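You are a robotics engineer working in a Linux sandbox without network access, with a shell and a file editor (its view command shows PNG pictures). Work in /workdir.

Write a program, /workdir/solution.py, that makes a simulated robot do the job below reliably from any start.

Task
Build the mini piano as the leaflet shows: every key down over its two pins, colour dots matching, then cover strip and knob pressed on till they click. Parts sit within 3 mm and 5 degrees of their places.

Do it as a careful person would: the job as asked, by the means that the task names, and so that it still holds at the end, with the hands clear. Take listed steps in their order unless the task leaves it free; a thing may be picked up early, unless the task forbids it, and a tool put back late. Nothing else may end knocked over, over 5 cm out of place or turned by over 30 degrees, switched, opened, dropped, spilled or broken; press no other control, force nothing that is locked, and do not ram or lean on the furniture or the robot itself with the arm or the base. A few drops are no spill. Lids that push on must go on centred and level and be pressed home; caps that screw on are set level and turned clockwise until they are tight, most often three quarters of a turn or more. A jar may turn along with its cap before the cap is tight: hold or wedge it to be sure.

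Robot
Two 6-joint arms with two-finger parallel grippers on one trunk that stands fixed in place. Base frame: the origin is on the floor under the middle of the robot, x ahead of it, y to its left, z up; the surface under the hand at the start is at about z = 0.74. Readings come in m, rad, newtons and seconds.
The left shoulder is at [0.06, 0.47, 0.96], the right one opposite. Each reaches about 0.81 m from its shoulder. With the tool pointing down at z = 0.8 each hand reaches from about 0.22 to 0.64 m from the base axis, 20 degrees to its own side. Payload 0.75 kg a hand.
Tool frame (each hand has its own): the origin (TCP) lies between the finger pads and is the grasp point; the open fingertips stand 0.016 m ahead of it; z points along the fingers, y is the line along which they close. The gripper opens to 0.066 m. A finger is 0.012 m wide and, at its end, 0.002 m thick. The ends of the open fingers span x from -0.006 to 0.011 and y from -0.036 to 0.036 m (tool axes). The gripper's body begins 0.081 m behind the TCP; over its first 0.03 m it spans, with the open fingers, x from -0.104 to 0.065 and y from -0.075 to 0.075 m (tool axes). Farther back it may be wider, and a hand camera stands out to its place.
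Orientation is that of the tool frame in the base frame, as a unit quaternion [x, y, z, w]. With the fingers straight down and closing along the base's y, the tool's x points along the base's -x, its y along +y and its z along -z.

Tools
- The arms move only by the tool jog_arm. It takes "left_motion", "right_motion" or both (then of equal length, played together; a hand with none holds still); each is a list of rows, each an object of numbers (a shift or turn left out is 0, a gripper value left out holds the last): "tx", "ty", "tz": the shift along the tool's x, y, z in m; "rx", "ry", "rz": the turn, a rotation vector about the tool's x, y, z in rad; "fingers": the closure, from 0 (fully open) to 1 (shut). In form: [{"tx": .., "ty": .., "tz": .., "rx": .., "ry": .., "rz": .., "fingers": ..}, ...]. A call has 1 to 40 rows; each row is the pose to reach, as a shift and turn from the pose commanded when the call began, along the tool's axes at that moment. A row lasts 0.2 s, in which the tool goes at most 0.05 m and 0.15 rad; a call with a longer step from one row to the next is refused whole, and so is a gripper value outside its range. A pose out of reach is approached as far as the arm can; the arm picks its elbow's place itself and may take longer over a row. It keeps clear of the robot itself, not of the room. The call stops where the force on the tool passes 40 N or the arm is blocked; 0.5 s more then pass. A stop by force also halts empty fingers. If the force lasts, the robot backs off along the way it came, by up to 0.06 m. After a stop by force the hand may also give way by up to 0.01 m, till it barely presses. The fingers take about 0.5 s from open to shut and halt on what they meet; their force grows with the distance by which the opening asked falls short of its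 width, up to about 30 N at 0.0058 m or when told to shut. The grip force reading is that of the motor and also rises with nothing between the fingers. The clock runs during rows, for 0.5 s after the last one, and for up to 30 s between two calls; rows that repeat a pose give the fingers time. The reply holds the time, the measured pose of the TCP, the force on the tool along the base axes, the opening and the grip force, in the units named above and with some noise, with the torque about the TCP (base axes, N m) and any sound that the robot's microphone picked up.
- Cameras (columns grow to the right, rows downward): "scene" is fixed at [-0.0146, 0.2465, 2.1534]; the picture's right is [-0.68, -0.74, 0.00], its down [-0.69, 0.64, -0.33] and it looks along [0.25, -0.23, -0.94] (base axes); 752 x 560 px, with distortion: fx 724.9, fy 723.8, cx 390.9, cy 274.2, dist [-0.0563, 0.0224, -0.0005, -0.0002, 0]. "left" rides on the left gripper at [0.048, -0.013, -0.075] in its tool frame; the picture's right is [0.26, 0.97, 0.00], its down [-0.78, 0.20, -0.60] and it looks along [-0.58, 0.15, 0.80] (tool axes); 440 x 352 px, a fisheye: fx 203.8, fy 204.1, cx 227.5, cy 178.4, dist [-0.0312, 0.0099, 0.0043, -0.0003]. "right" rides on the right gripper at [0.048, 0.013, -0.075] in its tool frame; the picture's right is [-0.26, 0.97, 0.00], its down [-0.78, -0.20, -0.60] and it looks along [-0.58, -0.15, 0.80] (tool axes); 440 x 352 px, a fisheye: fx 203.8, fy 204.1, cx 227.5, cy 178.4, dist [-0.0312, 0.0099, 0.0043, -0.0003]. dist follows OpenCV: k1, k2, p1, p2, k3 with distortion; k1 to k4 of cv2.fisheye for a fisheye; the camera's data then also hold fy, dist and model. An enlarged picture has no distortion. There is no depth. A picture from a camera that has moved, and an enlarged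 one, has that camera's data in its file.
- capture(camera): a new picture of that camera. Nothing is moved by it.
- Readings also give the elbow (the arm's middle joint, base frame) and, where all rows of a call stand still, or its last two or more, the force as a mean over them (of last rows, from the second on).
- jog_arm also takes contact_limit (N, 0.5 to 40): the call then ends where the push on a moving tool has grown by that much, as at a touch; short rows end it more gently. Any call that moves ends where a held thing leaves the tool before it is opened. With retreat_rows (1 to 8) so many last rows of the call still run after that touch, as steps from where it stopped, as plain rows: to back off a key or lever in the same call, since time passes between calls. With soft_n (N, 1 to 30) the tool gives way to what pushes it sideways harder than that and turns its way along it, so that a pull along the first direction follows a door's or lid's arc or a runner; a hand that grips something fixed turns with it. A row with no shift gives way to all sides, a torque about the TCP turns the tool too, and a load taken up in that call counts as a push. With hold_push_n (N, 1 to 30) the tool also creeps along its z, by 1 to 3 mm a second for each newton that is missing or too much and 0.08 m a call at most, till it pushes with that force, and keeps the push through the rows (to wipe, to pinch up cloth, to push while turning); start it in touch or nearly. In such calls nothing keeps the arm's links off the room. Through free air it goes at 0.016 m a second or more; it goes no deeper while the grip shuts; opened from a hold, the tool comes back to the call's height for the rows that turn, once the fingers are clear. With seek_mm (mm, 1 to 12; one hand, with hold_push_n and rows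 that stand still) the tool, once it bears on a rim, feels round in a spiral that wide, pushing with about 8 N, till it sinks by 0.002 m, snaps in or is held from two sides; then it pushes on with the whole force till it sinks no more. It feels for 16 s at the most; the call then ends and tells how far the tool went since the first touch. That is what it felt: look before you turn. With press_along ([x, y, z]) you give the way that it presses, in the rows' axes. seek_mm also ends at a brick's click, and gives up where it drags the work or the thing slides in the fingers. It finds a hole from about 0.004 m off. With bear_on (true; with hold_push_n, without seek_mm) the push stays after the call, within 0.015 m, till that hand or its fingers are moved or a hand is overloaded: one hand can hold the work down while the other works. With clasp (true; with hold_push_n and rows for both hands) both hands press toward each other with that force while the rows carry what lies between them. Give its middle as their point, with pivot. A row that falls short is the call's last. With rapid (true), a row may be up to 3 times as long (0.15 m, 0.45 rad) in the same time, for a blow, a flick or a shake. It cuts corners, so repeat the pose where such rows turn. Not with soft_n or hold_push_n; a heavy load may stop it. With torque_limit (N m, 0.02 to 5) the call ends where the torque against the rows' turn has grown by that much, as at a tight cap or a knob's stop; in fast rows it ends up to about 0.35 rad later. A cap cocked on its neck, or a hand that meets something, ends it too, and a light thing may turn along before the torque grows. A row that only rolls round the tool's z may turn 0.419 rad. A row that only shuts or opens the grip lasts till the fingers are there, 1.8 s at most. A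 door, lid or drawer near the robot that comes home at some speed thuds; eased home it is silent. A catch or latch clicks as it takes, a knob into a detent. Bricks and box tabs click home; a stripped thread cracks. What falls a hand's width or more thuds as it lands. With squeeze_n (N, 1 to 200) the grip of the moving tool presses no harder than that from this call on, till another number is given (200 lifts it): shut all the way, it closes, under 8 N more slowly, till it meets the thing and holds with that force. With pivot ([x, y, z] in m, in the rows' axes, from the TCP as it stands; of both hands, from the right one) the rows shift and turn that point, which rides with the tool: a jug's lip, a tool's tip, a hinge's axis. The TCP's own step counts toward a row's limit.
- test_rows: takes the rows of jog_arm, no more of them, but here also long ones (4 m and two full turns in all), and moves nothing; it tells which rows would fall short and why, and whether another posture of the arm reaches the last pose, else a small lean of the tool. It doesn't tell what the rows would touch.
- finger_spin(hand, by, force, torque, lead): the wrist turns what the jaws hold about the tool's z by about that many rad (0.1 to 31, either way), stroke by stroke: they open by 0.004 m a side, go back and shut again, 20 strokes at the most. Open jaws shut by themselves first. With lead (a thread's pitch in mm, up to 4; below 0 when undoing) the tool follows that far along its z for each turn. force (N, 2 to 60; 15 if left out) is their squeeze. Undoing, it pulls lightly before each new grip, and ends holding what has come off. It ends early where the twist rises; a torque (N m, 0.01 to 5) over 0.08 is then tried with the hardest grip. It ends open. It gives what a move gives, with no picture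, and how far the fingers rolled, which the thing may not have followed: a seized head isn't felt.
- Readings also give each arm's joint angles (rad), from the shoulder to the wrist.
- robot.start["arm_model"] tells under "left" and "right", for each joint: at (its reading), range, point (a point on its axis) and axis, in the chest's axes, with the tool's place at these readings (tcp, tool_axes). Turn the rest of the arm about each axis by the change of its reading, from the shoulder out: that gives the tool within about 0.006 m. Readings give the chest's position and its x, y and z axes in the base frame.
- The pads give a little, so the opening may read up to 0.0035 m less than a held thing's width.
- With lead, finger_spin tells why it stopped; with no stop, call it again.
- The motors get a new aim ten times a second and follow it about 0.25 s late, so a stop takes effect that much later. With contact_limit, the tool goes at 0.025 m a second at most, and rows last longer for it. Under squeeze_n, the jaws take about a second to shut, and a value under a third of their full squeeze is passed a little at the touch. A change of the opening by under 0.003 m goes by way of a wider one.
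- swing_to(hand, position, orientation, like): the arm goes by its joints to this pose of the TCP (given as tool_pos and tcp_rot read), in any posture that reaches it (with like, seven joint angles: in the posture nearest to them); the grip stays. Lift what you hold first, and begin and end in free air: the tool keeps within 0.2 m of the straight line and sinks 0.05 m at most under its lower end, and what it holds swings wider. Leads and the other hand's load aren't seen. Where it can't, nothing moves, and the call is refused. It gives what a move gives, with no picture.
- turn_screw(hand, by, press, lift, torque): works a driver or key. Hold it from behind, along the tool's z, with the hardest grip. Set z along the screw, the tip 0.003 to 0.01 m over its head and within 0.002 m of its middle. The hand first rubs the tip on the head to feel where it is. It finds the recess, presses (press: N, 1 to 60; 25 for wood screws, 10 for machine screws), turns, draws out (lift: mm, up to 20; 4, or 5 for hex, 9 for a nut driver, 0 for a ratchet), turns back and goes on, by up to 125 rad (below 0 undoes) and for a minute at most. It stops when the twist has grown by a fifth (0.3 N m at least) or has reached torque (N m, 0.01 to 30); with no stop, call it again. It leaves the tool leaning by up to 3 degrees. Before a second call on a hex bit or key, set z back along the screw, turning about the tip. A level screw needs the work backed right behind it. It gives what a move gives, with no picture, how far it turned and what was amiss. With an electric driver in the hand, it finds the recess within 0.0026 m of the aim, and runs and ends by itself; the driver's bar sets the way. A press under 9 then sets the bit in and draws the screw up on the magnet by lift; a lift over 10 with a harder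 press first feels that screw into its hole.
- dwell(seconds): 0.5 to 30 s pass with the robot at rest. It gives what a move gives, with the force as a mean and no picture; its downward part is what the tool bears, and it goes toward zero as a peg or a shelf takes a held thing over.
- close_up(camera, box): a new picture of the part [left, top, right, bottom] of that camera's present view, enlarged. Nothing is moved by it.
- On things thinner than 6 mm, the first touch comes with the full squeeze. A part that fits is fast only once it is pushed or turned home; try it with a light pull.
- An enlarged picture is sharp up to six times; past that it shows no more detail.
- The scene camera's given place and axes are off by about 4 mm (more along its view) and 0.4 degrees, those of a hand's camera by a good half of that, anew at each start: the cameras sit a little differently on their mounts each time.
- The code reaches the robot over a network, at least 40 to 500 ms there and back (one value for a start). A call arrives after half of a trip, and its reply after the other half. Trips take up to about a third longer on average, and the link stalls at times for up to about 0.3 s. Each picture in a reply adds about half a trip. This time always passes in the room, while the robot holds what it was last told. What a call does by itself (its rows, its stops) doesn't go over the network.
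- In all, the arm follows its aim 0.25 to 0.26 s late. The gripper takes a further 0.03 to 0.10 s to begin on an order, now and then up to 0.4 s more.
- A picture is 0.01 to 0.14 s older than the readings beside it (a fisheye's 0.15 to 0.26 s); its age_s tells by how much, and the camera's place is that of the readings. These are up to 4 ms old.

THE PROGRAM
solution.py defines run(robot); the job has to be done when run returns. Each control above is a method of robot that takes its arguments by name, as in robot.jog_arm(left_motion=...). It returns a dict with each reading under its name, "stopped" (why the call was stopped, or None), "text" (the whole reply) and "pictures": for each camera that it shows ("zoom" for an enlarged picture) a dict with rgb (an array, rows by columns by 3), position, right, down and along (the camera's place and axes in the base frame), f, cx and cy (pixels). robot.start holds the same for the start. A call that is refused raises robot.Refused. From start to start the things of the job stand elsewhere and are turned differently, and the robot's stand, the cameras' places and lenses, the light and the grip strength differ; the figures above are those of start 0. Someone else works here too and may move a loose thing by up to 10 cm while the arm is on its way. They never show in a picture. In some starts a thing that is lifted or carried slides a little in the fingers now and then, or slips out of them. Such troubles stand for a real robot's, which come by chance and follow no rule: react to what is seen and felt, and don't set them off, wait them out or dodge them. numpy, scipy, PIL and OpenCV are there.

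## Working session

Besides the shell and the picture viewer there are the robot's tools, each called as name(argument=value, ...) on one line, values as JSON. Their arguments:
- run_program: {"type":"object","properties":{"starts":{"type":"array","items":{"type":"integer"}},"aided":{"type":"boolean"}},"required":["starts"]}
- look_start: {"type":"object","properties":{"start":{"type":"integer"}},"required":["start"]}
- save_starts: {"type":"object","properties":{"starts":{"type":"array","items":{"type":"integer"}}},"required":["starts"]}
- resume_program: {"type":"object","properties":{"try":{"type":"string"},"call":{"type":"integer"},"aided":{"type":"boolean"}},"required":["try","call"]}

Start 0 reads:
t: 0.0
left_tool_pos: [0.2809, 0.0727, 1.0574]
left_tcp_rot: [0.0, 1.0, 0.006, -0.003]
left_wrist_force: [-0.3, -1.1, 0.3]
left_moment: [-0.02, -0.04, 0.02]
left_grip_width: 0.0662
left_grip_force: 0.0
left_joint angles: [1.063, 0.354, 0.0, 1.096, 0.0, 1.707, 1.061]
left_elbow: [0.1403, 0.3323, 1.2201]
right_tool_pos: [0.4406, -0.2991, 1.0288]
right_tcp_rot: [-0.001, 1.0, -0.001, -0.006]
right_wrist_force: [0.7, 0.3, -0.4]
right_moment: [0.02, 0.07, -0.02]
right_grip_width: 0.066
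right_grip_force: 0.0
right_joint angles: [0.421, 0.206, 0.0, 1.407, 0.003, 1.539, 0.417]
right_elbow: [0.1682, -0.4223, 1.2416]
chest position: [0.0001, -0.0, 0.9602]
chest axes: [[1.0, 0.0, 0.0], [0.0, 1.0, 0.0], [0.0, 0.0, 1.0]]
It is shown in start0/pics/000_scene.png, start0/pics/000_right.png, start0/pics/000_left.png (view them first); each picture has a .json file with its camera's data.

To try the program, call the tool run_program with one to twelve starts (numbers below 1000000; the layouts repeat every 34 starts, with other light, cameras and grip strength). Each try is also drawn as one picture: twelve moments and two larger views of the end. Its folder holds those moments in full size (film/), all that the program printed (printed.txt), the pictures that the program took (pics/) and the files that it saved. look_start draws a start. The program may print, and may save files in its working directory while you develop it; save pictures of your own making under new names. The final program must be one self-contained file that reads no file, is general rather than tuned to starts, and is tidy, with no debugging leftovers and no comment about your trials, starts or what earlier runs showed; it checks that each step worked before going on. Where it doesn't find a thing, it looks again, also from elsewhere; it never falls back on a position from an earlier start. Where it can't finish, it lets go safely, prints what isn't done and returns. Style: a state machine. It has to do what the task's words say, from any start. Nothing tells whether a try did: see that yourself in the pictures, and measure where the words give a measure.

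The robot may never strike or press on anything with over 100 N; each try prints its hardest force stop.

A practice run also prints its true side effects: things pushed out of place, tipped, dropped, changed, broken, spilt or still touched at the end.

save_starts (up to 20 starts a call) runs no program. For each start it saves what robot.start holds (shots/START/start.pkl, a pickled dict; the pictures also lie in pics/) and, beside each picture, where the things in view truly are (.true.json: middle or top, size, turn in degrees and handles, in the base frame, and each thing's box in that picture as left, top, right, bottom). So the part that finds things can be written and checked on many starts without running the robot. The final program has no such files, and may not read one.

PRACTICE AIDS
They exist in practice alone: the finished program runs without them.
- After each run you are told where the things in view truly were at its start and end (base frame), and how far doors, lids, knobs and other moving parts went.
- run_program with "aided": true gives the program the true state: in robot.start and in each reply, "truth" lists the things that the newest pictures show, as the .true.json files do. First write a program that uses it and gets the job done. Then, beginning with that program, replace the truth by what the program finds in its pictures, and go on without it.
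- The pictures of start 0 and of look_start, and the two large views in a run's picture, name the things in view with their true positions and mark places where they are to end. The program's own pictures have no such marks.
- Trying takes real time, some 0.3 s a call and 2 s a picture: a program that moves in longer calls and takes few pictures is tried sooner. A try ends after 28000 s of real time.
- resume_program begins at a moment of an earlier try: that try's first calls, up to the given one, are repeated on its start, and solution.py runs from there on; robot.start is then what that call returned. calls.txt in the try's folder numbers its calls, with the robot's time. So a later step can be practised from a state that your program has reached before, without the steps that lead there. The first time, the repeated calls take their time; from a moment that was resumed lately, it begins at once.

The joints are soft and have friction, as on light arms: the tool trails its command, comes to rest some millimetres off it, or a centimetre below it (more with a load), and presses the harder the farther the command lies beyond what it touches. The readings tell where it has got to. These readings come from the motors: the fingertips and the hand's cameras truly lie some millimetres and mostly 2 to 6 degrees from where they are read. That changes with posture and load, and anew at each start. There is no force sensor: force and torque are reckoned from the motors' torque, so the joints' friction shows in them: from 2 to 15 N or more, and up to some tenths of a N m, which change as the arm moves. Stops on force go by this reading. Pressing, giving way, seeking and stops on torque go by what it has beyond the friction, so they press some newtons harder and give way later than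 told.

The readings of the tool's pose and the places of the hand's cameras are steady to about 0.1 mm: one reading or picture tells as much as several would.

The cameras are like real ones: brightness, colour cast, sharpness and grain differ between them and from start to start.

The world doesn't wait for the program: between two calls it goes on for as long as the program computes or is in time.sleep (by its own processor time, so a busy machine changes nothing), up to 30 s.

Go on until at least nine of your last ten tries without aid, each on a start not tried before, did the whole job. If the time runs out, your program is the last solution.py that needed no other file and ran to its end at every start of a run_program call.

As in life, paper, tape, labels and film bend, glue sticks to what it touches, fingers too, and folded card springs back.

```bash
cd /workdir; ls -laR . | head -50; cat start0/pics/*.json; nproc; free -g; python3 -V
```

```text
.:
total 16
drwxr-xr-x  4 agent agent 4096 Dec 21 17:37 .
drwxr-xr-x 22 root  root  4096 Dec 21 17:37 ..
drwxr-xr-x  2 agent agent 4096 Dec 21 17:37 pics
drwxr-xr-x  3 agent agent 4096 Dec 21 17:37 start0

./pics:
total 8
drwxr-xr-x 2 agent agent 4096 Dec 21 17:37 .
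drwxr-xr-x 4 agent agent 4096 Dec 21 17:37 ..

./start0:
total 12
drwxr-xr-x 3 agent agent 4096 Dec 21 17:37 .
drwxr-xr-x 4 agent agent 4096 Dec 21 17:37 ..
drwxr-xr-x 2 agent agent 4096 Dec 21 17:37 pics

./start0/pics:
total 1008
drwxr-xr-x 2 agent agent   4096 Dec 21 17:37 .
drwxr-xr-x 3 agent agent   4096 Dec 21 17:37 ..
-rw-r--r-- 1 agent agent    274 Jan  1  1970 000_left.json
-rw-r--r-- 1 agent agent 224188 Jan  1  1970 000_left.png
-rw-r--r-- 1 agent agent    277 Jan  1  1970 000_right.json
-rw-r--r-- 1 agent agent 211357 Jan  1  1970 000_right.png
-rw-r--r-- 1 agent agent    280 Jan  1  1970 000_scene.json
-rw-r--r-- 1 agent agent 570597 Jan  1  1970 000_scene.png
{"position": [0.234, 0.0591, 1.1332], "right": [-0.2549, 0.9669, 0.0148], "down": [0.7806, 0.1967, 0.5933], "along": [0.5707, 0.1628, -0.8048], "f": 203.8, "cx": 227.5, "cy": 178.4, "fy": 204.1, "dist": [-0.0312, 0.0099, 0.0043, -0.0003], "model": "fisheye", "age_s": 0.218}{"position": [0.3938, -0.2858, 1.1046], "right": [0.2542, 0.9672, -0.0048], "down": [0.7833, -0.203, 0.5876], "along": [0.5674, -0.1531, -0.8091], "f": 203.8, "cx": 227.5, "cy": 178.4, "fy": 204.1, "dist": [-0.0312, 0.0099, 0.0043, -0.0003], "model": "fisheye", "age_s": 0.239}{"position": [-0.0146, 0.2465, 2.1534], "right": [-0.6758, -0.7371, 0.0], "down": [-0.6946, 0.6368, -0.3346], "along": [0.2466, -0.2261, -0.9424], "f": 724.9, "cx": 390.9, "cy": 274.2, "fy": 723.8, "dist": [-0.0563, 0.0224, -0.0005, -0.0002, 0], "model": "radial", "age_s": 0.047}2
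               total        used        free      shared  buff/cache   available
Mem:               3           0           3           0           0           3
Swap:              0           0           0
Python 3.13.15
```

View /workdir/start0/pics/000_scene.png

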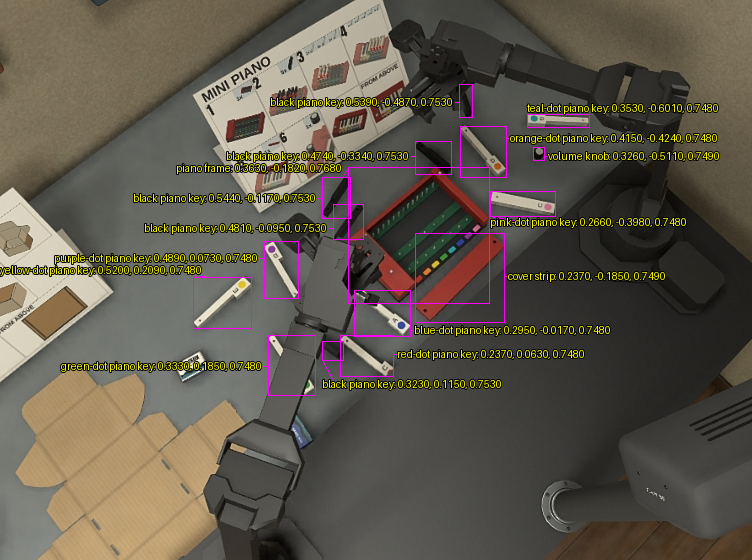

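View /workdir/start0/pics/000_right.png

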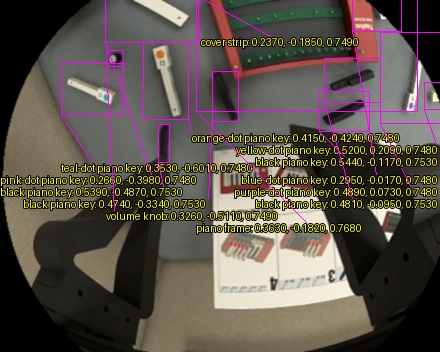

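View /workdir/start0/pics/000_left.png

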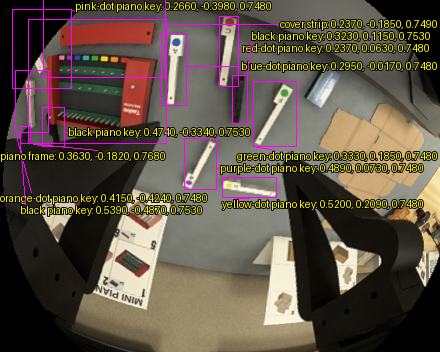

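save_starts(starts=[0,1,2,3,4,5,6,7,8,9,10,11,12,13,14,15,16])

```text
shots/0: start.pkl, pics/000_scene.true.json, pics/000_right.true.json, pics/000_left.true.json
shots/1: start.pkl, pics/000_scene.true.json, pics/000_right.true.json, pics/000_left.true.json
shots/2: start.pkl, pics/000_scene.true.json, pics/000_right.true.json, pics/000_left.true.json
shots/3: start.pkl, pics/000_scene.true.json, pics/000_right.true.json, pics/000_left.true.json
shots/4: start.pkl, pics/000_scene.true.json, pics/000_right.true.json, pics/000_left.true.json
shots/5: start.pkl, pics/000_scene.true.json, pics/000_right.true.json, pics/000_left.true.json
shots/6: start.pkl, pics/000_scene.true.json, pics/000_right.true.json, pics/000_left.true.json
shots/7: start.pkl, pics/000_scene.true.json, pics/000_right.true.json, pics/000_left.true.json
shots/8: start.pkl, pics/000_scene.true.json, pics/000_right.true.json, pics/000_left.true.json
shots/9: start.pkl, pics/000_scene.true.json, pics/000_right.true.json, pics/000_left.true.json
shots/10: start.pkl, pics/000_scene.true.json, pics/000_right.true.json, pics/000_left.true.json
shots/11: start.pkl, pics/000_scene.true.json, pics/000_right.true.json, pics/000_left.true.json
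shots/12: start.pkl, pics/000_scene.true.json, pics/000_right.true.json, pics/000_left.true.json
shots/13: start.pkl, pics/000_scene.true.json, pics/000_right.true.json, pics/000_left.true.json
shots/14: start.pkl, pics/000_scene.true.json, pics/000_right.true.json, pics/000_left.true.json
shots/15: start.pkl, pics/000_scene.true.json, pics/000_right.true.json, pics/000_left.true.json
shots/16: start.pkl, pics/000_scene.true.json, pics/000_right.true.json, pics/000_left.true.json
```

```bash
cd /workdir; ls -la shots/0 shots/0/pics; cat shots/0/pics/000_scene.true.json; python3 -c "
import pickle,pprint
d=pickle.load(open('shots/0/start.pkl','rb'))
for k,v in d.items():
    if k=='pictures':
        for c,p in v.items(): print(c,{a:(b.shape if a=='rgb' else b) for a,b in p.items()})
    else: print(k); pprint.pprint(v)
"; pip list 2>/dev/null
```

```text
shots/0:
total 2160
drwxr-xr-x  3 agent agent    4096 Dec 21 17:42 .
drwxr-xr-x 19 agent agent    4096 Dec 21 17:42 ..
drwxr-xr-x  2 agent agent    4096 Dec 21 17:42 pics
-rw-r--r--  1 agent agent 2197624 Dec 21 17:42 start.pkl

shots/0/pics:
total 984
drwxr-xr-x 2 agent agent   4096 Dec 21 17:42 .
drwxr-xr-x 3 agent agent   4096 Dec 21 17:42 ..
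-rw-r--r-- 1 agent agent    274 Jan  1  1970 000_left.json
-rw-r--r-- 1 agent agent 210692 Jan  1  1970 000_left.png
-rw-r--r-- 1 agent agent   2731 Jan  1  1970 000_left.true.json
-rw-r--r-- 1 agent agent    277 Jan  1  1970 000_right.json
-rw-r--r-- 1 agent agent 196831 Jan  1  1970 000_right.png
-rw-r--r-- 1 agent agent   2769 Jan  1  1970 000_right.true.json
-rw-r--r-- 1 agent agent    280 Jan  1  1970 000_scene.json
-rw-r--r-- 1 agent agent 561085 Jan  1  1970 000_scene.png
-rw-r--r-- 1 agent agent   2868 Jan  1  1970 000_scene.true.json
{"time_s": 0.0, "things": [{"name": "red-dot piano key", "centre": [0.237, 0.063, 0.748], "size": [0.022, 0.135, 0.016], "yaw": -82.0, "tilt": 0, "foot_top_z": [0.74, 0.756], "box": [340, 335, 393, 376]}, {"name": "orange-dot piano key", "centre": [0.415, -0.424, 0.748], "size": [0.022, 0.135, 0.016], "yaw": -96.0, "tilt": 0, "foot_top_z": [0.74, 0.756], "box": [460, 126, 506, 177]}, {"name": "yellow-dot piano key", "centre": [0.52, 0.209, 0.748], "size": [0.022, 0.135, 0.016], "yaw": 4.0, "tilt": 0, "foot_top_z": [0.74, 0.756], "box": [193, 277, 251, 328]}, {"name": "green-dot piano key", "centre": [0.333, 0.185, 0.748], "size": [0.022, 0.135, 0.016], "yaw": -98.0, "tilt": 0, "foot_top_z": [0.74, 0.756], "box": [268, 335, 315, 395]}, {"name": "teal-dot piano key", "centre": [0.353, -0.601, 0.748], "size": [0.022, 0.135, 0.016], "yaw": 135.0, "tilt": 0, "foot_top_z": [0.74, 0.756], "box": [527, 114, 589, 127]}, {"name": "blue-dot piano key", "centre": [0.295, -0.017, 0.748], "size": [0.022, 0.135, 0.016], "yaw": -82.0, "tilt": 0, "foot_top_z": [0.74, 0.756], "box": [354, 290, 410, 336]}, {"name": "purple-dot piano key", "centre": [0.489, 0.073, 0.748], "size": [0.022, 0.135, 0.016], "yaw": 79.0, "tilt": 0, "foot_top_z": [0.74, 0.756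], "box": [264, 241, 298, 298]}, {"name": "pink-dot piano key", "centre": [0.266, -0.398, 0.748], "size": [0.022, 0.135, 0.016], "yaw": -55.0, "tilt": 0, "foot_top_z": [0.74, 0.756], "box": [490, 191, 555, 216]}, {"name": "black piano key", "centre": [0.323, 0.115, 0.753], "size": [0.012, 0.094, 0.027], "yaw": -79.0, "tilt": 0, "foot_top_z": [0.74, 0.767], "box": [322, 341, 343, 360]}, {"name": "black piano key", "centre": [0.544, -0.117, 0.753], "size": [0.012, 0.094, 0.027], "yaw": 18.0, "tilt": 0, "foot_top_z": [0.74, 0.767], "box": [322, 177, 350, 218]}, {"name": "black piano key", "centre": [0.481, -0.095, 0.753], "size": [0.012, 0.094, 0.027], "yaw": -164.0, "tilt": 0, "foot_top_z": [0.74, 0.767], "box": [333, 204, 363, 239]}, {"name": "black piano key", "centre": [0.539, -0.487, 0.753], "size": [0.012, 0.094, 0.027], "yaw": -117.0, "tilt": 0, "foot_top_z": [0.74, 0.767], "box": [459, 84, 472, 117]}, {"name": "black piano key", "centre": [0.474, -0.334, 0.753], "size": [0.012, 0.094, 0.027], "yaw": -86.0, "tilt": 0, "foot_top_z": [0.74, 0.767], "box": [415, 141, 451, 174]}, {"name": "cover strip", "centre": [0.237, -0.185, 0.749], "size": [0.224, 0.042, 0.018], "yaw": -87.0, "tilt": 0, "foot_top_z": [0.74, 0.758], "box": [415, 233, 504, 322]}, {"name": "volume knob", "centre": [0.326, -0.511, 0.749], "size": [0.022, 0.022, 0.018], "yaw": 125.0, "tilt": 0, "foot_top_z": [0.74, 0.758], "box": [533, 147, 544, 160]}, {"name": "piano frame", "centre": [0.363, -0.182, 0.768], "size": [0.254, 0.161, 0.057], "yaw": -90.0, "tilt": 0, "foot_top_z": [0.74, 0.797], "box": [348, 167, 489, 303]}]}stopped
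None
text
('t: 0.0\n'
 'left_tool_pos: [0.2809, 0.0727, 1.0574]\n'
 'left_tcp_rot: [0.0, 1.0, 0.006, -0.003]\n'
 'left_wrist_force: [-0.3, -1.1, 0.3]\n'
 'left_moment: [-0.02, -0.04, 0.02]\n'
 'left_grip_width: 0.0662\n'
 'left_grip_force: 0.0\n'
 'left_joint angles: [1.063, 0.354, 0.0, 1.096, 0.0, 1.707, 1.061]\n'
 'left_elbow: [0.1403, 0.3323, 1.2201]\n'
 'right_tool_pos: [0.4406, -0.2991, 1.0288]\n'
 'right_tcp_rot: [-0.001, 1.0, -0.001, -0.006]\n'
 'right_wrist_force: [0.7, 0.3, -0.4]\n'
 'right_moment: [0.02, 0.07, -0.02]\n'
 'right_grip_width: 0.066\n'
 'right_grip_force: 0.0\n'
 'right_joint angles: [0.421, 0.206, 0.0, 1.407, 0.003, 1.539, 0.417]\n'
 'right_elbow: [0.1682, -0.4223, 1.2416]\n'
 'chest position: [0.0001, -0.0, 0.9602]\n'
 'chest axes: [[1.0, 0.0, 0.0], [0.0, 1.0, 0.0], [0.0, 0.0, 1.0]]')
t
0.0
left_tool_pos
[0.2809, 0.0727, 1.0574]
left_tcp_rot
[0.0, 1.0, 0.006, -0.003]
left_wrist_force
[-0.3, -1.1, 0.3]
left_moment
[-0.02, -0.04, 0.02]
left_grip_width
0.0662
left_grip_force
0.0
left_joint angles
[1.063, 0.354, 0.0, 1.096, 0.0, 1.707, 1.061]
left_elbow
[0.1403, 0.3323, 1.2201]
right_tool_pos
[0.4406, -0.2991, 1.0288]
right_tcp_rot
[-0.001, 1.0, -0.001, -0.006]
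right_wrist_force
[0.7, 0.3, -0.4]
right_moment
[0.02, 0.07, -0.02]
right_grip_width
0.066
right_grip_force
0.0
right_joint angles
[0.421, 0.206, 0.0, 1.407, 0.003, 1.539, 0.417]
right_elbow
[0.1682, -0.4223, 1.2416]
chest position
[0.0001, -0.0, 0.9602]
chest axes
[[1.0, 0.0, 0.0], [0.0, 1.0, 0.0], [0.0, 0.0, 1.0]]
scene {'position': array([-0.0146,  0.2465,  2.1534]), 'right': array([-0.6758, -0.7371,  0.    ]), 'down': array([-0.6946,  0.6368, -0.3346]), 'along': array([ 0.2466, -0.2261, -0.9424]), 'f': 724.9, 'cx': 390.9, 'cy': 274.2, 'fy': 723.8, 'dist': array([-0.0563,  0.0224, -0.0005, -0.0002,  0.    ]), 'model': 'radial', 'age_s': 0.047, 'rgb': (560, 752, 3)}
right {'position': array([ 0.3938, -0.2858,  1.1046]), 'right': array([ 0.2542,  0.9672, -0.0048]), 'down': array([ 0.7833, -0.203 ,  0.5876]), 'along': array([ 0.5674, -0.1531, -0.8091]), 'f': 203.8, 'cx': 227.5, 'cy': 178.4, 'fy': 204.1, 'dist': array([-0.0312,  0.0099,  0.0043, -0.0003]), 'model': 'fisheye', 'age_s': 0.239, 'rgb': (352, 440, 3)}
left {'position': array([0.234 , 0.0591, 1.1332]), 'right': array([-0.2549,  0.9669,  0.0148]), 'down': array([0.7806, 0.1967, 0.5933]), 'along': array([ 0.5707,  0.1628, -0.8048]), 'f': 203.8, 'cx': 227.5, 'cy': 178.4, 'fy': 204.1, 'dist': array([-0.0312,  0.0099,  0.0043, -0.0003]), 'model': 'fisheye', 'age_s': 0.218, 'rgb': (352, 440, 3)}
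arm_model
{'left': {'at': [1.06291, 0.35378, 0.0, 1.09572, 0.00087, 1.70728, 1.06151],
          'axis': [[0.0, 0.0, -1.0],
                   [0.8738, 0.4863, 0.0],
                   [0.0, 0.0, 0.0],
                   [0.8738, 0.4863, 0.0],
                   [-0.4827, 0.8674, -0.121],
                   [0.8739, 0.4862, -0.0009],
                   [0.0081, -0.0128, 0.9999]],
          'point': [[0.06, 0.47, -0.048],
                    [0.06, 0.47, 0.0],
                    [0.06, 0.47, 0.0],
                    [0.1377, 0.3304, 0.2608],
                    [0.2342, 0.1569, 0.285],
                    [0.2825, 0.0702, 0.2971],
                    [0.2817, 0.0715, 0.1924]],
          'range': [[-3.05433, 3.05433],
                    [-1.81514, 1.22173],
                    [0.0, 0.0],
                    [0.03491, 3.10669],
                    [-3.05433, 3.05433],
                    [-1.8326, 2.19911],
                    [-3.05433, 3.05433]],
          'slides': [False, False, False, False, False, False, False],
          'tcp': [0.281, 0.0727, 0.0974],
          'tool_axes': [[-1.0, 0.0006, 0.0073],
                        [0.0007, 0.9999, 0.0128],
                        [-0.0073, 0.0128, -0.9999]]},
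 'right': {'at': [0.42062, 0.2063, 0.0, 1.40726, 0.00297, 1.54008, 0.41748],
           'axis': [[0.0, 0.0, 1.0],
                    [-0.4084, 0.9128, 0.0],
                    [0.0, 0.0, 0.0],
                    [-0.4084, 0.9128, 0.0],
                    [0.912, 0.408, -0.0427],
                    [-0.4083, 0.9129, 0.003],
                    [-0.0122, -0.0021, -0.9999]],
           'point': [[0.06, -0.47, -0.0481],
                     [0.06, -0.47, 0.0],
                     [0.06, -0.47, 0.0],
                     [0.1693, -0.4211, 0.2814],
                     [0.3517, -0.3395, 0.2729],
                     [0.4429, -0.2987, 0.2686],
                     [0.4416, -0.2989, 0.1639]],
           'range': [[-3.05433, 3.05433],
                     [-1.81514, 1.22173],
                     [0.0, 0.0],
                     [0.03491, 3.10669],
                     [-3.05433, 3.05433],
                     [-1.8326, 2.19911],
                     [-3.05433, 3.05433]],
           'slides': [False, False, False, False, False, False, False],
           'tcp': [0.4405, -0.2991, 0.0689],
           'tool_axes': [[-0.9999, -0.0023, 0.0114],
                         [-0.0023, 1.0, -0.0021],
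                         [-0.0114, -0.0021, -0.9999]]}}
```

View /workdir/shots/1/pics/000_scene.png

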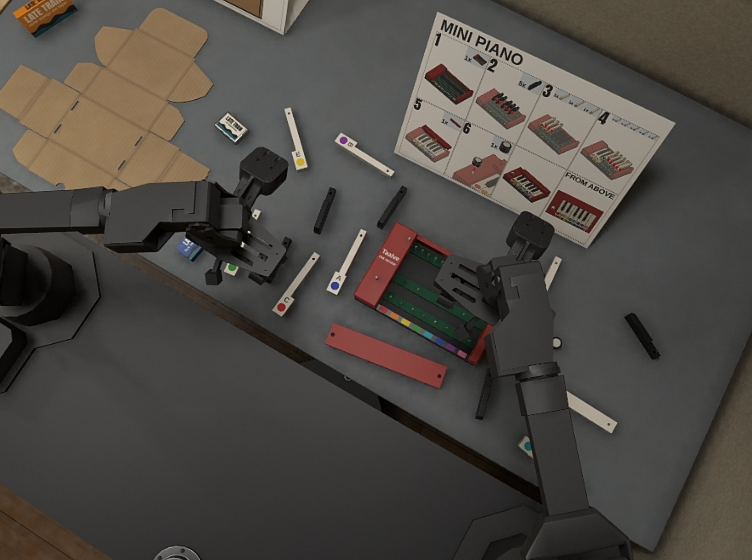

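save_starts(starts=[17,18,19,20,21,22,23,24,25,26,27,28,29,30,31,32,33])

```text
shots/17: start.pkl, pics/000_scene.true.json, pics/000_right.true.json, pics/000_left.true.json
shots/18: start.pkl, pics/000_scene.true.json, pics/000_right.true.json, pics/000_left.true.json
shots/19: start.pkl, pics/000_scene.true.json, pics/000_right.true.json, pics/000_left.true.json
shots/20: start.pkl, pics/000_scene.true.json, pics/000_right.true.json, pics/000_left.true.json
shots/21: start.pkl, pics/000_scene.true.json, pics/000_right.true.json, pics/000_left.true.json
shots/22: start.pkl, pics/000_scene.true.json, pics/000_right.true.json, pics/000_left.true.json
shots/23: start.pkl, pics/000_scene.true.json, pics/000_right.true.json, pics/000_left.true.json
shots/24: start.pkl, pics/000_scene.true.json, pics/000_right.true.json, pics/000_left.true.json
shots/25: start.pkl, pics/000_scene.true.json, pics/000_right.true.json, pics/000_left.true.json
shots/26: start.pkl, pics/000_scene.true.json, pics/000_right.true.json, pics/000_left.true.json
shots/27: start.pkl, pics/000_scene.true.json, pics/000_right.true.json, pics/000_left.true.json
shots/28: start.pkl, pics/000_scene.true.json, pics/000_right.true.json, pics/000_left.true.json
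shots/29: start.pkl, pics/000_scene.true.json, pics/000_right.true.json, pics/000_left.true.json
shots/30: start.pkl, pics/000_scene.true.json, pics/000_right.true.json, pics/000_left.true.json
shots/31: start.pkl, pics/000_scene.true.json, pics/000_right.true.json, pics/000_left.true.json
shots/32: start.pkl, pics/000_scene.true.json, pics/000_right.true.json, pics/000_left.true.json
shots/33: start.pkl, pics/000_scene.true.json, pics/000_right.true.json, pics/000_left.true.json
```

```bash
cd /workdir; mkdir -p tmp; python3 -c "
from PIL import Image
for k in range(3):
    W=Image.new('RGB',(752*2,560*2))
    for i in range(4):
        W.paste(Image.open(f'shots/{k*4+i+2}/pics/000_scene.png'),((i%2)*752,(i//2)*560))
    W.save(f'tmp/m{k}.png')
"; python3 -c "import cv2,scipy,numpy,PIL;print(cv2.__version__,scipy.__version__,numpy.__version__,PIL.__version__)"; python3 -c "import matplotlib" ; python3 -c "import torch"; python3 -c "import sklearn"; which gcc g++ cc
```

```text
4.12.0 1.16.1 2.3.5 12.3.0Traceback (most recent call last):
  File "<string>", line 1, in <module>
    import matplotlib
ModuleNotFoundError: No module named 'matplotlib'
Traceback (most recent call last):
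  File "<string>", line 1, in <module>
    import torch
ModuleNotFoundError: No module named 'torch'
Traceback (most recent call last):
  File "<string>", line 1, in <module>
    import sklearn
ModuleNotFoundError: No module named 'sklearn'
which: no gcc in (/usr/local/sbin:/usr/local/bin:/usr/sbin:/usr/bin:/sbin:/bin)
which: no g++ in (/usr/local/sbin:/usr/local/bin:/usr/sbin:/usr/bin:/sbin:/bin)
which: no cc in (/usr/local/sbin:/usr/local/bin:/usr/sbin:/usr/bin:/sbin:/bin)
```

View /workdir/tmp/m0.png

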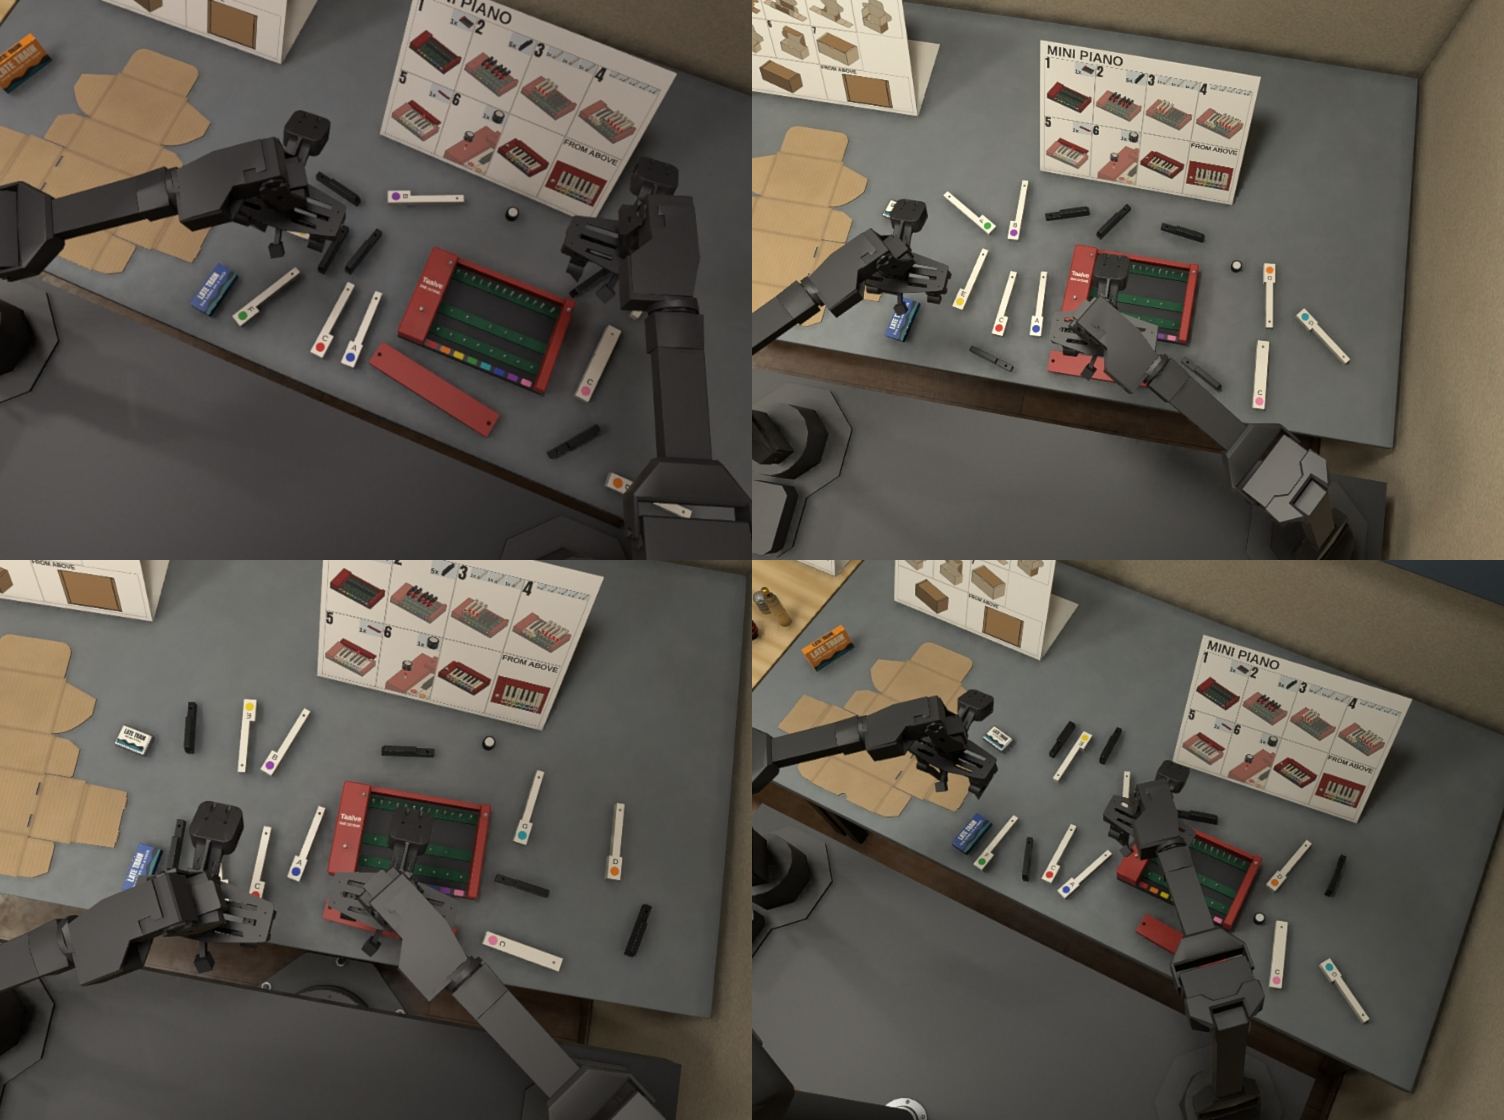

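View /workdir/tmp/m1.png

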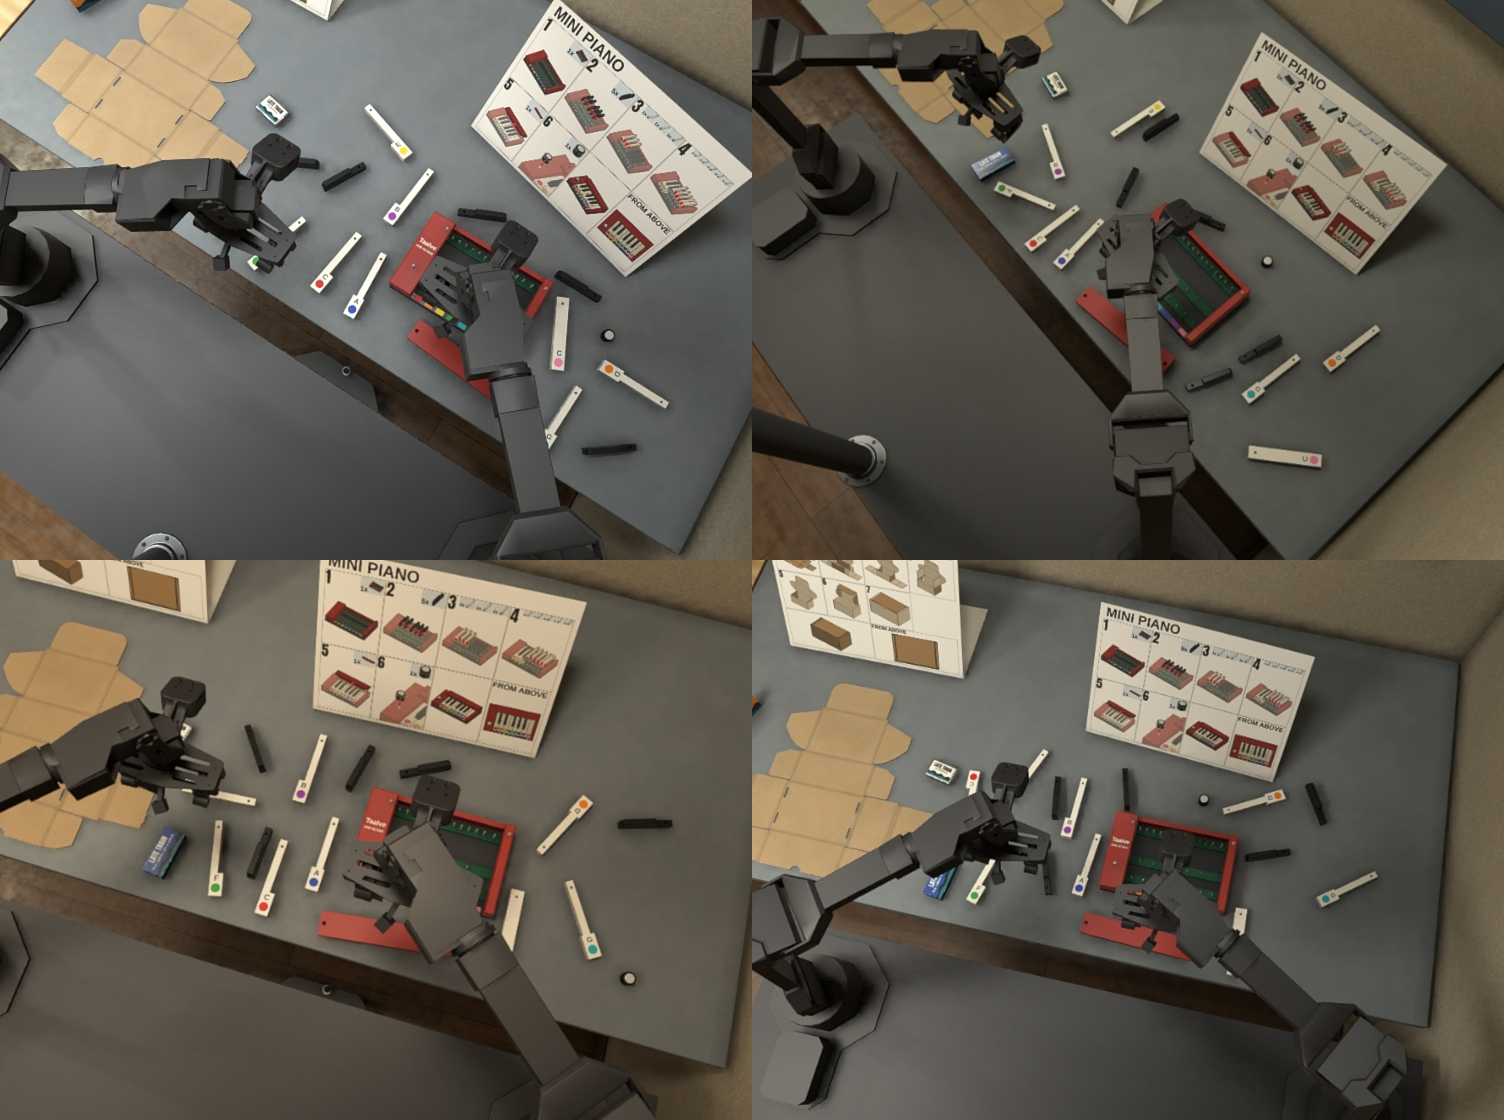

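```bash
cd /workdir; cat > tmp/lay.py <<'E'
import json,pickle,numpy as np
for s in range(34):
    T={}
    th=[]
    for c in ['scene','left','right']:
        for t in json.load(open(f'shots/{s}/pics/000_{c}.true.json'))['things']:
            k=(t['name'],tuple(t['centre']))
            T[k]=t
    d=pickle.load(open(f'shots/{s}/start.pkl','rb'))
    fr=[t for t in T.values() if t['name']=='piano frame'][0]
    cv=[t for t in T.values() if t['name']=='cover strip'][0]
    kn=[t for t in T.values() if t['name']=='volume knob']
    keys=[t for t in T.values() if 'key' in t['name']]
    xs=[t['centre'][0] for t in keys]; ys=[t['centre'][1] for t in keys]
    print(s,len(T),'fr',fr['centre'],fr['yaw'],fr['size'],'cv',cv['centre'][:2],cv['yaw'],'kn',kn[0]['centre'][:2] if kn else None,'x',min(xs),max(xs),'y',min(ys),max(ys),'tilt',max(t['tilt'] for t in T.values()),np.round(d['pictures']['scene']['position'],2),round(d['pictures']['scene']['f']),d['chest position'])
E
python3 tmp/lay.py
```

```text
0 16 fr [0.363, -0.182, 0.768] -90.0 [0.254, 0.161, 0.057] cv [0.237, -0.185] -87.0 kn [0.326, -0.511] x 0.237 0.544 y -0.601 0.209 tilt 0 [-0.01  0.25  2.15] 725 [0.0001, -0.0, 0.9602]
1 16 fr [0.413, -0.132, 0.768] -90.0 [0.254, 0.161, 0.057] cv [0.269, -0.11] -82.0 kn [0.443, -0.37] x 0.244 0.591 y -0.506 0.263 tilt 0 [ 0.18 -0.17  1.88] 617 [-0.0, -0.0001, 0.9599]
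2 16 fr [0.413, -0.232, 0.768] -90.0 [0.254, 0.161, 0.057] cv [0.273, -0.194] -100.0 kn [0.616, -0.209] x 0.245 0.586 y -0.57 0.172 tilt 0 [ 0.1  -0.18  1.82] 654 [-0.0001, 0.0, 0.9599]Traceback (most recent call last):
  File "/workdir/tmp/lay.py", line 10, in <module>
    fr=[t for t in T.values() if t['name']=='piano frame'][0]
       ~~~~~~~~~~~~~~~~~~~~~~~~~~~~~~~~~~~~~~~~~~~~~~~~~~~^^^
IndexError: list index out of range
```

```bash
cd /workdir; cat > tmp/lay.py <<'E'
import json,pickle,numpy as np
for s in range(34):
    T={}
    th=[]
    for c in ['scene','left','right']:
        for t in json.load(open(f'shots/{s}/pics/000_{c}.true.json'))['things']:
            k=(t['name'],tuple(t['centre']))
            T[k]=t
    d=pickle.load(open(f'shots/{s}/start.pkl','rb'))
    g=lambda n:[(t['centre'][:2],t['yaw']) for t in T.values() if t['name']==n]
    keys=[t for t in T.values() if 'key' in t['name']]
    xs=[t['centre'][0] for t in keys]; ys=[t['centre'][1] for t in keys]
    print(s,len(T),'fr',g('piano frame'),'cv',g('cover strip'),'kn',g('volume knob'),'x',min(xs),max(xs),'y',min(ys),max(ys),'tilt',max(t['tilt'] for t in T.values()),np.round(d['pictures']['scene']['position'],2),round(d['pictures']['scene']['f']),set(t['name'] for t in T.values() if 'key' not in t['name'])-{'piano frame','cover strip','volume knob'})
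E
python3 tmp/lay.py
```

```text
0 16 fr [([0.363, -0.182], -90.0)] cv [([0.237, -0.185], -87.0)] kn [([0.326, -0.511], 125.0)] x 0.237 0.544 y -0.601 0.209 tilt 0 [-0.01  0.25  2.15] 725 set()
1 16 fr [([0.413, -0.132], -90.0)] cv [([0.269, -0.11], -82.0)] kn [([0.443, -0.37], -174.0)] x 0.244 0.591 y -0.506 0.263 tilt 0 [ 0.18 -0.17  1.88] 617 set()
2 16 fr [([0.413, -0.232], -90.0)] cv [([0.273, -0.194], -100.0)] kn [([0.616, -0.209], 144.0)] x 0.245 0.586 y -0.57 0.172 tilt 0 [ 0.1  -0.18  1.82] 654 set()
3 16 fr [] cv [([0.305, -0.06], -89.0)] kn [([0.564, -0.286], 142.0)] x 0.288 0.618 y -0.479 0.286 tilt 0 [ 0.08 -0.18  2.17] 725 {'memory stick box'}
4 16 fr [([0.463, -0.132], -90.0)] cv [([0.318, -0.122], -95.0)] kn [([0.663, -0.242], -80.0)] x 0.31 0.622 y -0.544 0.289 tilt 0 [ 0.28 -0.13  1.86] 649 set()
5 16 fr [([0.463, -0.232], -90.0)] cv [([0.31, -0.305], -94.0)] kn [([0.433, -0.403], 171.0)] x 0.338 0.657 y -0.609 0.155 tilt 0 [-0.05 -0.38  2.15] 725 set()
6 16 fr [([0.463, -0.182], -90.0)] cv [([0.33, -0.248], -94.0)] kn [([0.52, -0.446], 28.0)] x 0.339 0.641 y -0.546 0.232 tilt 0 [ 0.2  -0.19  1.86] 608 set()
7 16 fr [([0.463, -0.082], -90.0)] cv [([0.309, -0.1], -82.0)] kn [([0.621, -0.179], 91.0)] x 0.336 0.667 y -0.48 0.306 tilt 0 [ 0.07 -0.41  2.13] 725 set()
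8 16 fr [] cv [([0.308, -0.146], 97.0)] kn [([0.348, -0.553], 140.0)] x 0.347 0.622 y -0.533 0.209 tilt 0 [ 0.15 -0.2   1.87] 668 {'memory stick box'}
9 16 fr [([0.463, -0.082], -90.0)] cv [([0.303, -0.051], -92.0)] kn [([0.618, -0.125], 172.0)] x 0.336 0.662 y -0.448 0.359 tilt 0 [ 0.04 -0.11  2.16] 725 set()
10 16 fr [([0.413, -0.082], -90.0)] cv [([0.564, -0.159], 88.0)] kn [([0.552, -0.33], -15.0)] x 0.256 0.664 y -0.391 0.302 tilt 0 [ 0.11 -0.25  1.81] 633 set()
11 16 fr [([0.413, -0.232], -90.0)] cv [([0.247, -0.305], -87.0)] kn [([0.404, -0.405], -76.0)] x 0.29 0.575 y -0.602 0.178 tilt 0 [ 0.14 -0.27  1.85] 634 set()
12 16 fr [] cv [([0.314, -0.147], -95.0)] kn [([0.584, -0.119], 115.0)] x 0.297 0.7 y -0.461 0.322 tilt 0 [ 0.12 -0.28  1.84] 518 {'memory stick box'}
13 16 fr [([0.463, -0.182], -90.0)] cv [([0.323, -0.222], -80.0)] kn [([0.538, -0.399], 136.0)] x 0.329 0.64 y -0.597 0.183 tilt 0 [ 0.22 -0.38  1.83] 614 set()
14 16 fr [([0.413, -0.132], -90.0)] cv [([0.263, -0.175], -81.0)] kn [([0.432, -0.539], 3.0)] x 0.274 0.594 y -0.471 0.274 tilt 0 [ 0.21 -0.14  1.85] 690 set()
15 16 fr [([0.463, -0.082], -90.0)] cv [([0.308, -0.088], 99.0)] kn [([0.5, -0.29], -84.0)] x 0.299 0.696 y -0.484 0.299 tilt 0 [ 0.1  -0.32  1.84] 500 set()
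16 16 fr [([0.463, -0.082], -90.0)] cv [([0.291, -0.077], -89.0)] kn [([0.351, -0.401], -96.0)] x 0.297 0.568 y -0.478 0.34 tilt 0 [ 0.05 -0.21  1.83] 558 set()
17 16 fr [([0.463, -0.082], -90.0)] cv [([0.317, -0.052], 91.0)] kn [([0.589, -0.441], -99.0)] x 0.342 0.674 y -0.405 0.318 tilt 0 [ 0.14 -0.12  1.83] 663 set()
18 16 fr [([0.463, -0.182], -90.0)] cv [([0.316, -0.189], -97.0)] kn [([0.583, -0.518], 119.0)] x 0.294 0.722 y -0.604 0.229 tilt 0 [ 0.03 -0.26  2.15] 725 set()
19 16 fr [([0.463, -0.082], -90.0)] cv [([0.313, -0.079], -88.0)] kn [([0.344, -0.469], 154.0)] x 0.349 0.652 y -0.461 0.333 tilt 0 [ 0.06 -0.21  2.23] 725 set()
20 16 fr [] cv [([0.323, -0.206], 84.0)] kn [([0.628, -0.398], -133.0)] x 0.329 0.691 y -0.575 0.167 tilt 0 [ 0.27 -0.36  1.85] 492 {'memory stick box'}
21 16 fr [([0.463, -0.132], -90.0)] cv [([0.314, -0.192], -85.0)] kn [([0.641, -0.33], 20.0)] x 0.342 0.637 y -0.49 0.28 tilt 0 [ 0.24 -0.33  1.84] 546 set()
22 16 fr [([0.363, -0.082], -90.0)] cv [([0.217, -0.082], -82.0)] kn [([0.535, -0.138], 171.0)] x 0.239 0.52 y -0.393 0.291 tilt 0 [-0.02  0.04  2.16] 725 set()
23 16 fr [([0.413, -0.132], -90.0)] cv [([0.277, -0.092], -84.0)] kn [([0.302, -0.289], 163.0)] x 0.272 0.596 y -0.528 0.265 tilt 0 [ 0.21 -0.35  1.85] 580 set()
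24 16 fr [([0.363, -0.132], -90.0)] cv [([0.201, -0.147], -89.0)] kn [([0.444, -0.439], 165.0)] x 0.222 0.509 y -0.546 0.272 tilt 0 [ 0.08 -0.02  1.84] 624 set()
25 16 fr [([0.463, -0.132], -90.0)] cv [([0.319, -0.115], -85.0)] kn [([0.595, -0.149], 35.0)] x 0.313 0.664 y -0.495 0.299 tilt 0 [ 0.16 -0.38  1.83] 614 set()
26 16 fr [([0.463, -0.082], -90.0)] cv [([0.34, -0.091], -87.0)] kn [([0.345, -0.398], -16.0)] x 0.346 0.722 y -0.505 0.354 tilt 0 [ 0.09 -0.11  2.2 ] 725 set()
27 16 fr [] cv [([0.267, -0.133], -78.0)] kn [([0.507, -0.314], -103.0)] x 0.254 0.578 y -0.483 0.265 tilt 0 [ 0.08 -0.25  2.17] 725 {'memory stick box'}
28 16 fr [] cv [([0.27, -0.121], -80.0)] kn [([0.257, -0.271], 73.0)] x 0.29 0.59 y -0.528 0.296 tilt 0 [-0.18  0.52  1.38] 725 {'memory stick box'}
29 16 fr [] cv [([0.302, -0.079], -87.0)] kn [([0.604, -0.167], 94.0)] x 0.315 0.627 y -0.444 0.304 tilt 0 [ 0.25 -0.16  1.84] 571 {'memory stick box'}
30 16 fr [([0.463, -0.082], -90.0)] cv [([0.296, -0.106], -90.0)] kn [([0.369, -0.405], 84.0)] x 0.303 0.64 y -0.482 0.299 tilt 0 [ 0.24 -0.26  1.85] 579 set()
31 16 fr [([0.413, -0.132], -90.0)] cv [([0.276, -0.102], -85.0)] kn [([0.592, -0.242], 5.0)] x 0.28 0.586 y -0.482 0.303 tilt 0 [ 0.09 -0.26  1.84] 631 set()
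32 16 fr [] cv [([0.279, -0.177], -93.0)] kn [([0.563, -0.294], 119.0)] x 0.316 0.572 y -0.535 0.232 tilt 0 [ 0.12 -0.41  2.11] 725 {'memory stick box'}
33 16 fr [] cv [([0.599, -0.188], 98.0)] kn [([0.561, -0.359], -142.0)] x 0.307 0.632 y -0.498 0.202 tilt 0 [ 0.24 -0.15  1.82] 648 {'memory stick box'}
```

```bash
cd /workdir; cat > solution.py <<'E'
import numpy as np, time, pickle
from scipy.spatial.transform import Rotation as R
def run(robot):
    print(robot.start.keys())
    print(robot.start.get('truth'))
    r=robot.swing_to(hand='left',position=[0.30,0.45,1.05],orientation=[0,1,0,0])
    print(r['text'])
    r=robot.swing_to(hand='right',position=[0.25,-0.62,1.05],orientation=[0,1,0,0])
    print(r['text']); print(r.keys())
    r=robot.capture(camera='scene'); print(r['text'])
    for b in ([310,0,460,110],[460,0,610,110],[310,70,460,180],[440,70,590,180],[320,215,500,345],[330,215,420,285],[330,275,420,345],[410,215,500,285],[410,275,500,345],[320,320,480,410],[170,130,320,230],[480,360,600,430]):
        r=robot.close_up(camera='scene',box=b); print(r['text'])
        print({k:(v.shape if k=='rgb' else v) for k,v in r['pictures']['zoom'].items()})
    r=robot.swing_to(hand='right',position=[0.50,-0.132,0.92],orientation=[0,1,0,0])
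    print(r['text'])
    r=robot.capture(camera='right'); print(r['text'])
    r=robot.close_up(camera='right',box=[110,0,330,176]); print(r['text'])
    print({k:(v.shape if k=='rgb' else v) for k,v in r['pictures']['zoom'].items()})
    r=robot.jog_arm(right_motion=[{'tz':0.03},{'tz':0.06},{'tz':0.06}]); print(r['text']); print(r['pictures'].keys()); print(r.get('truth'))
E
```

```text
(no output)
```

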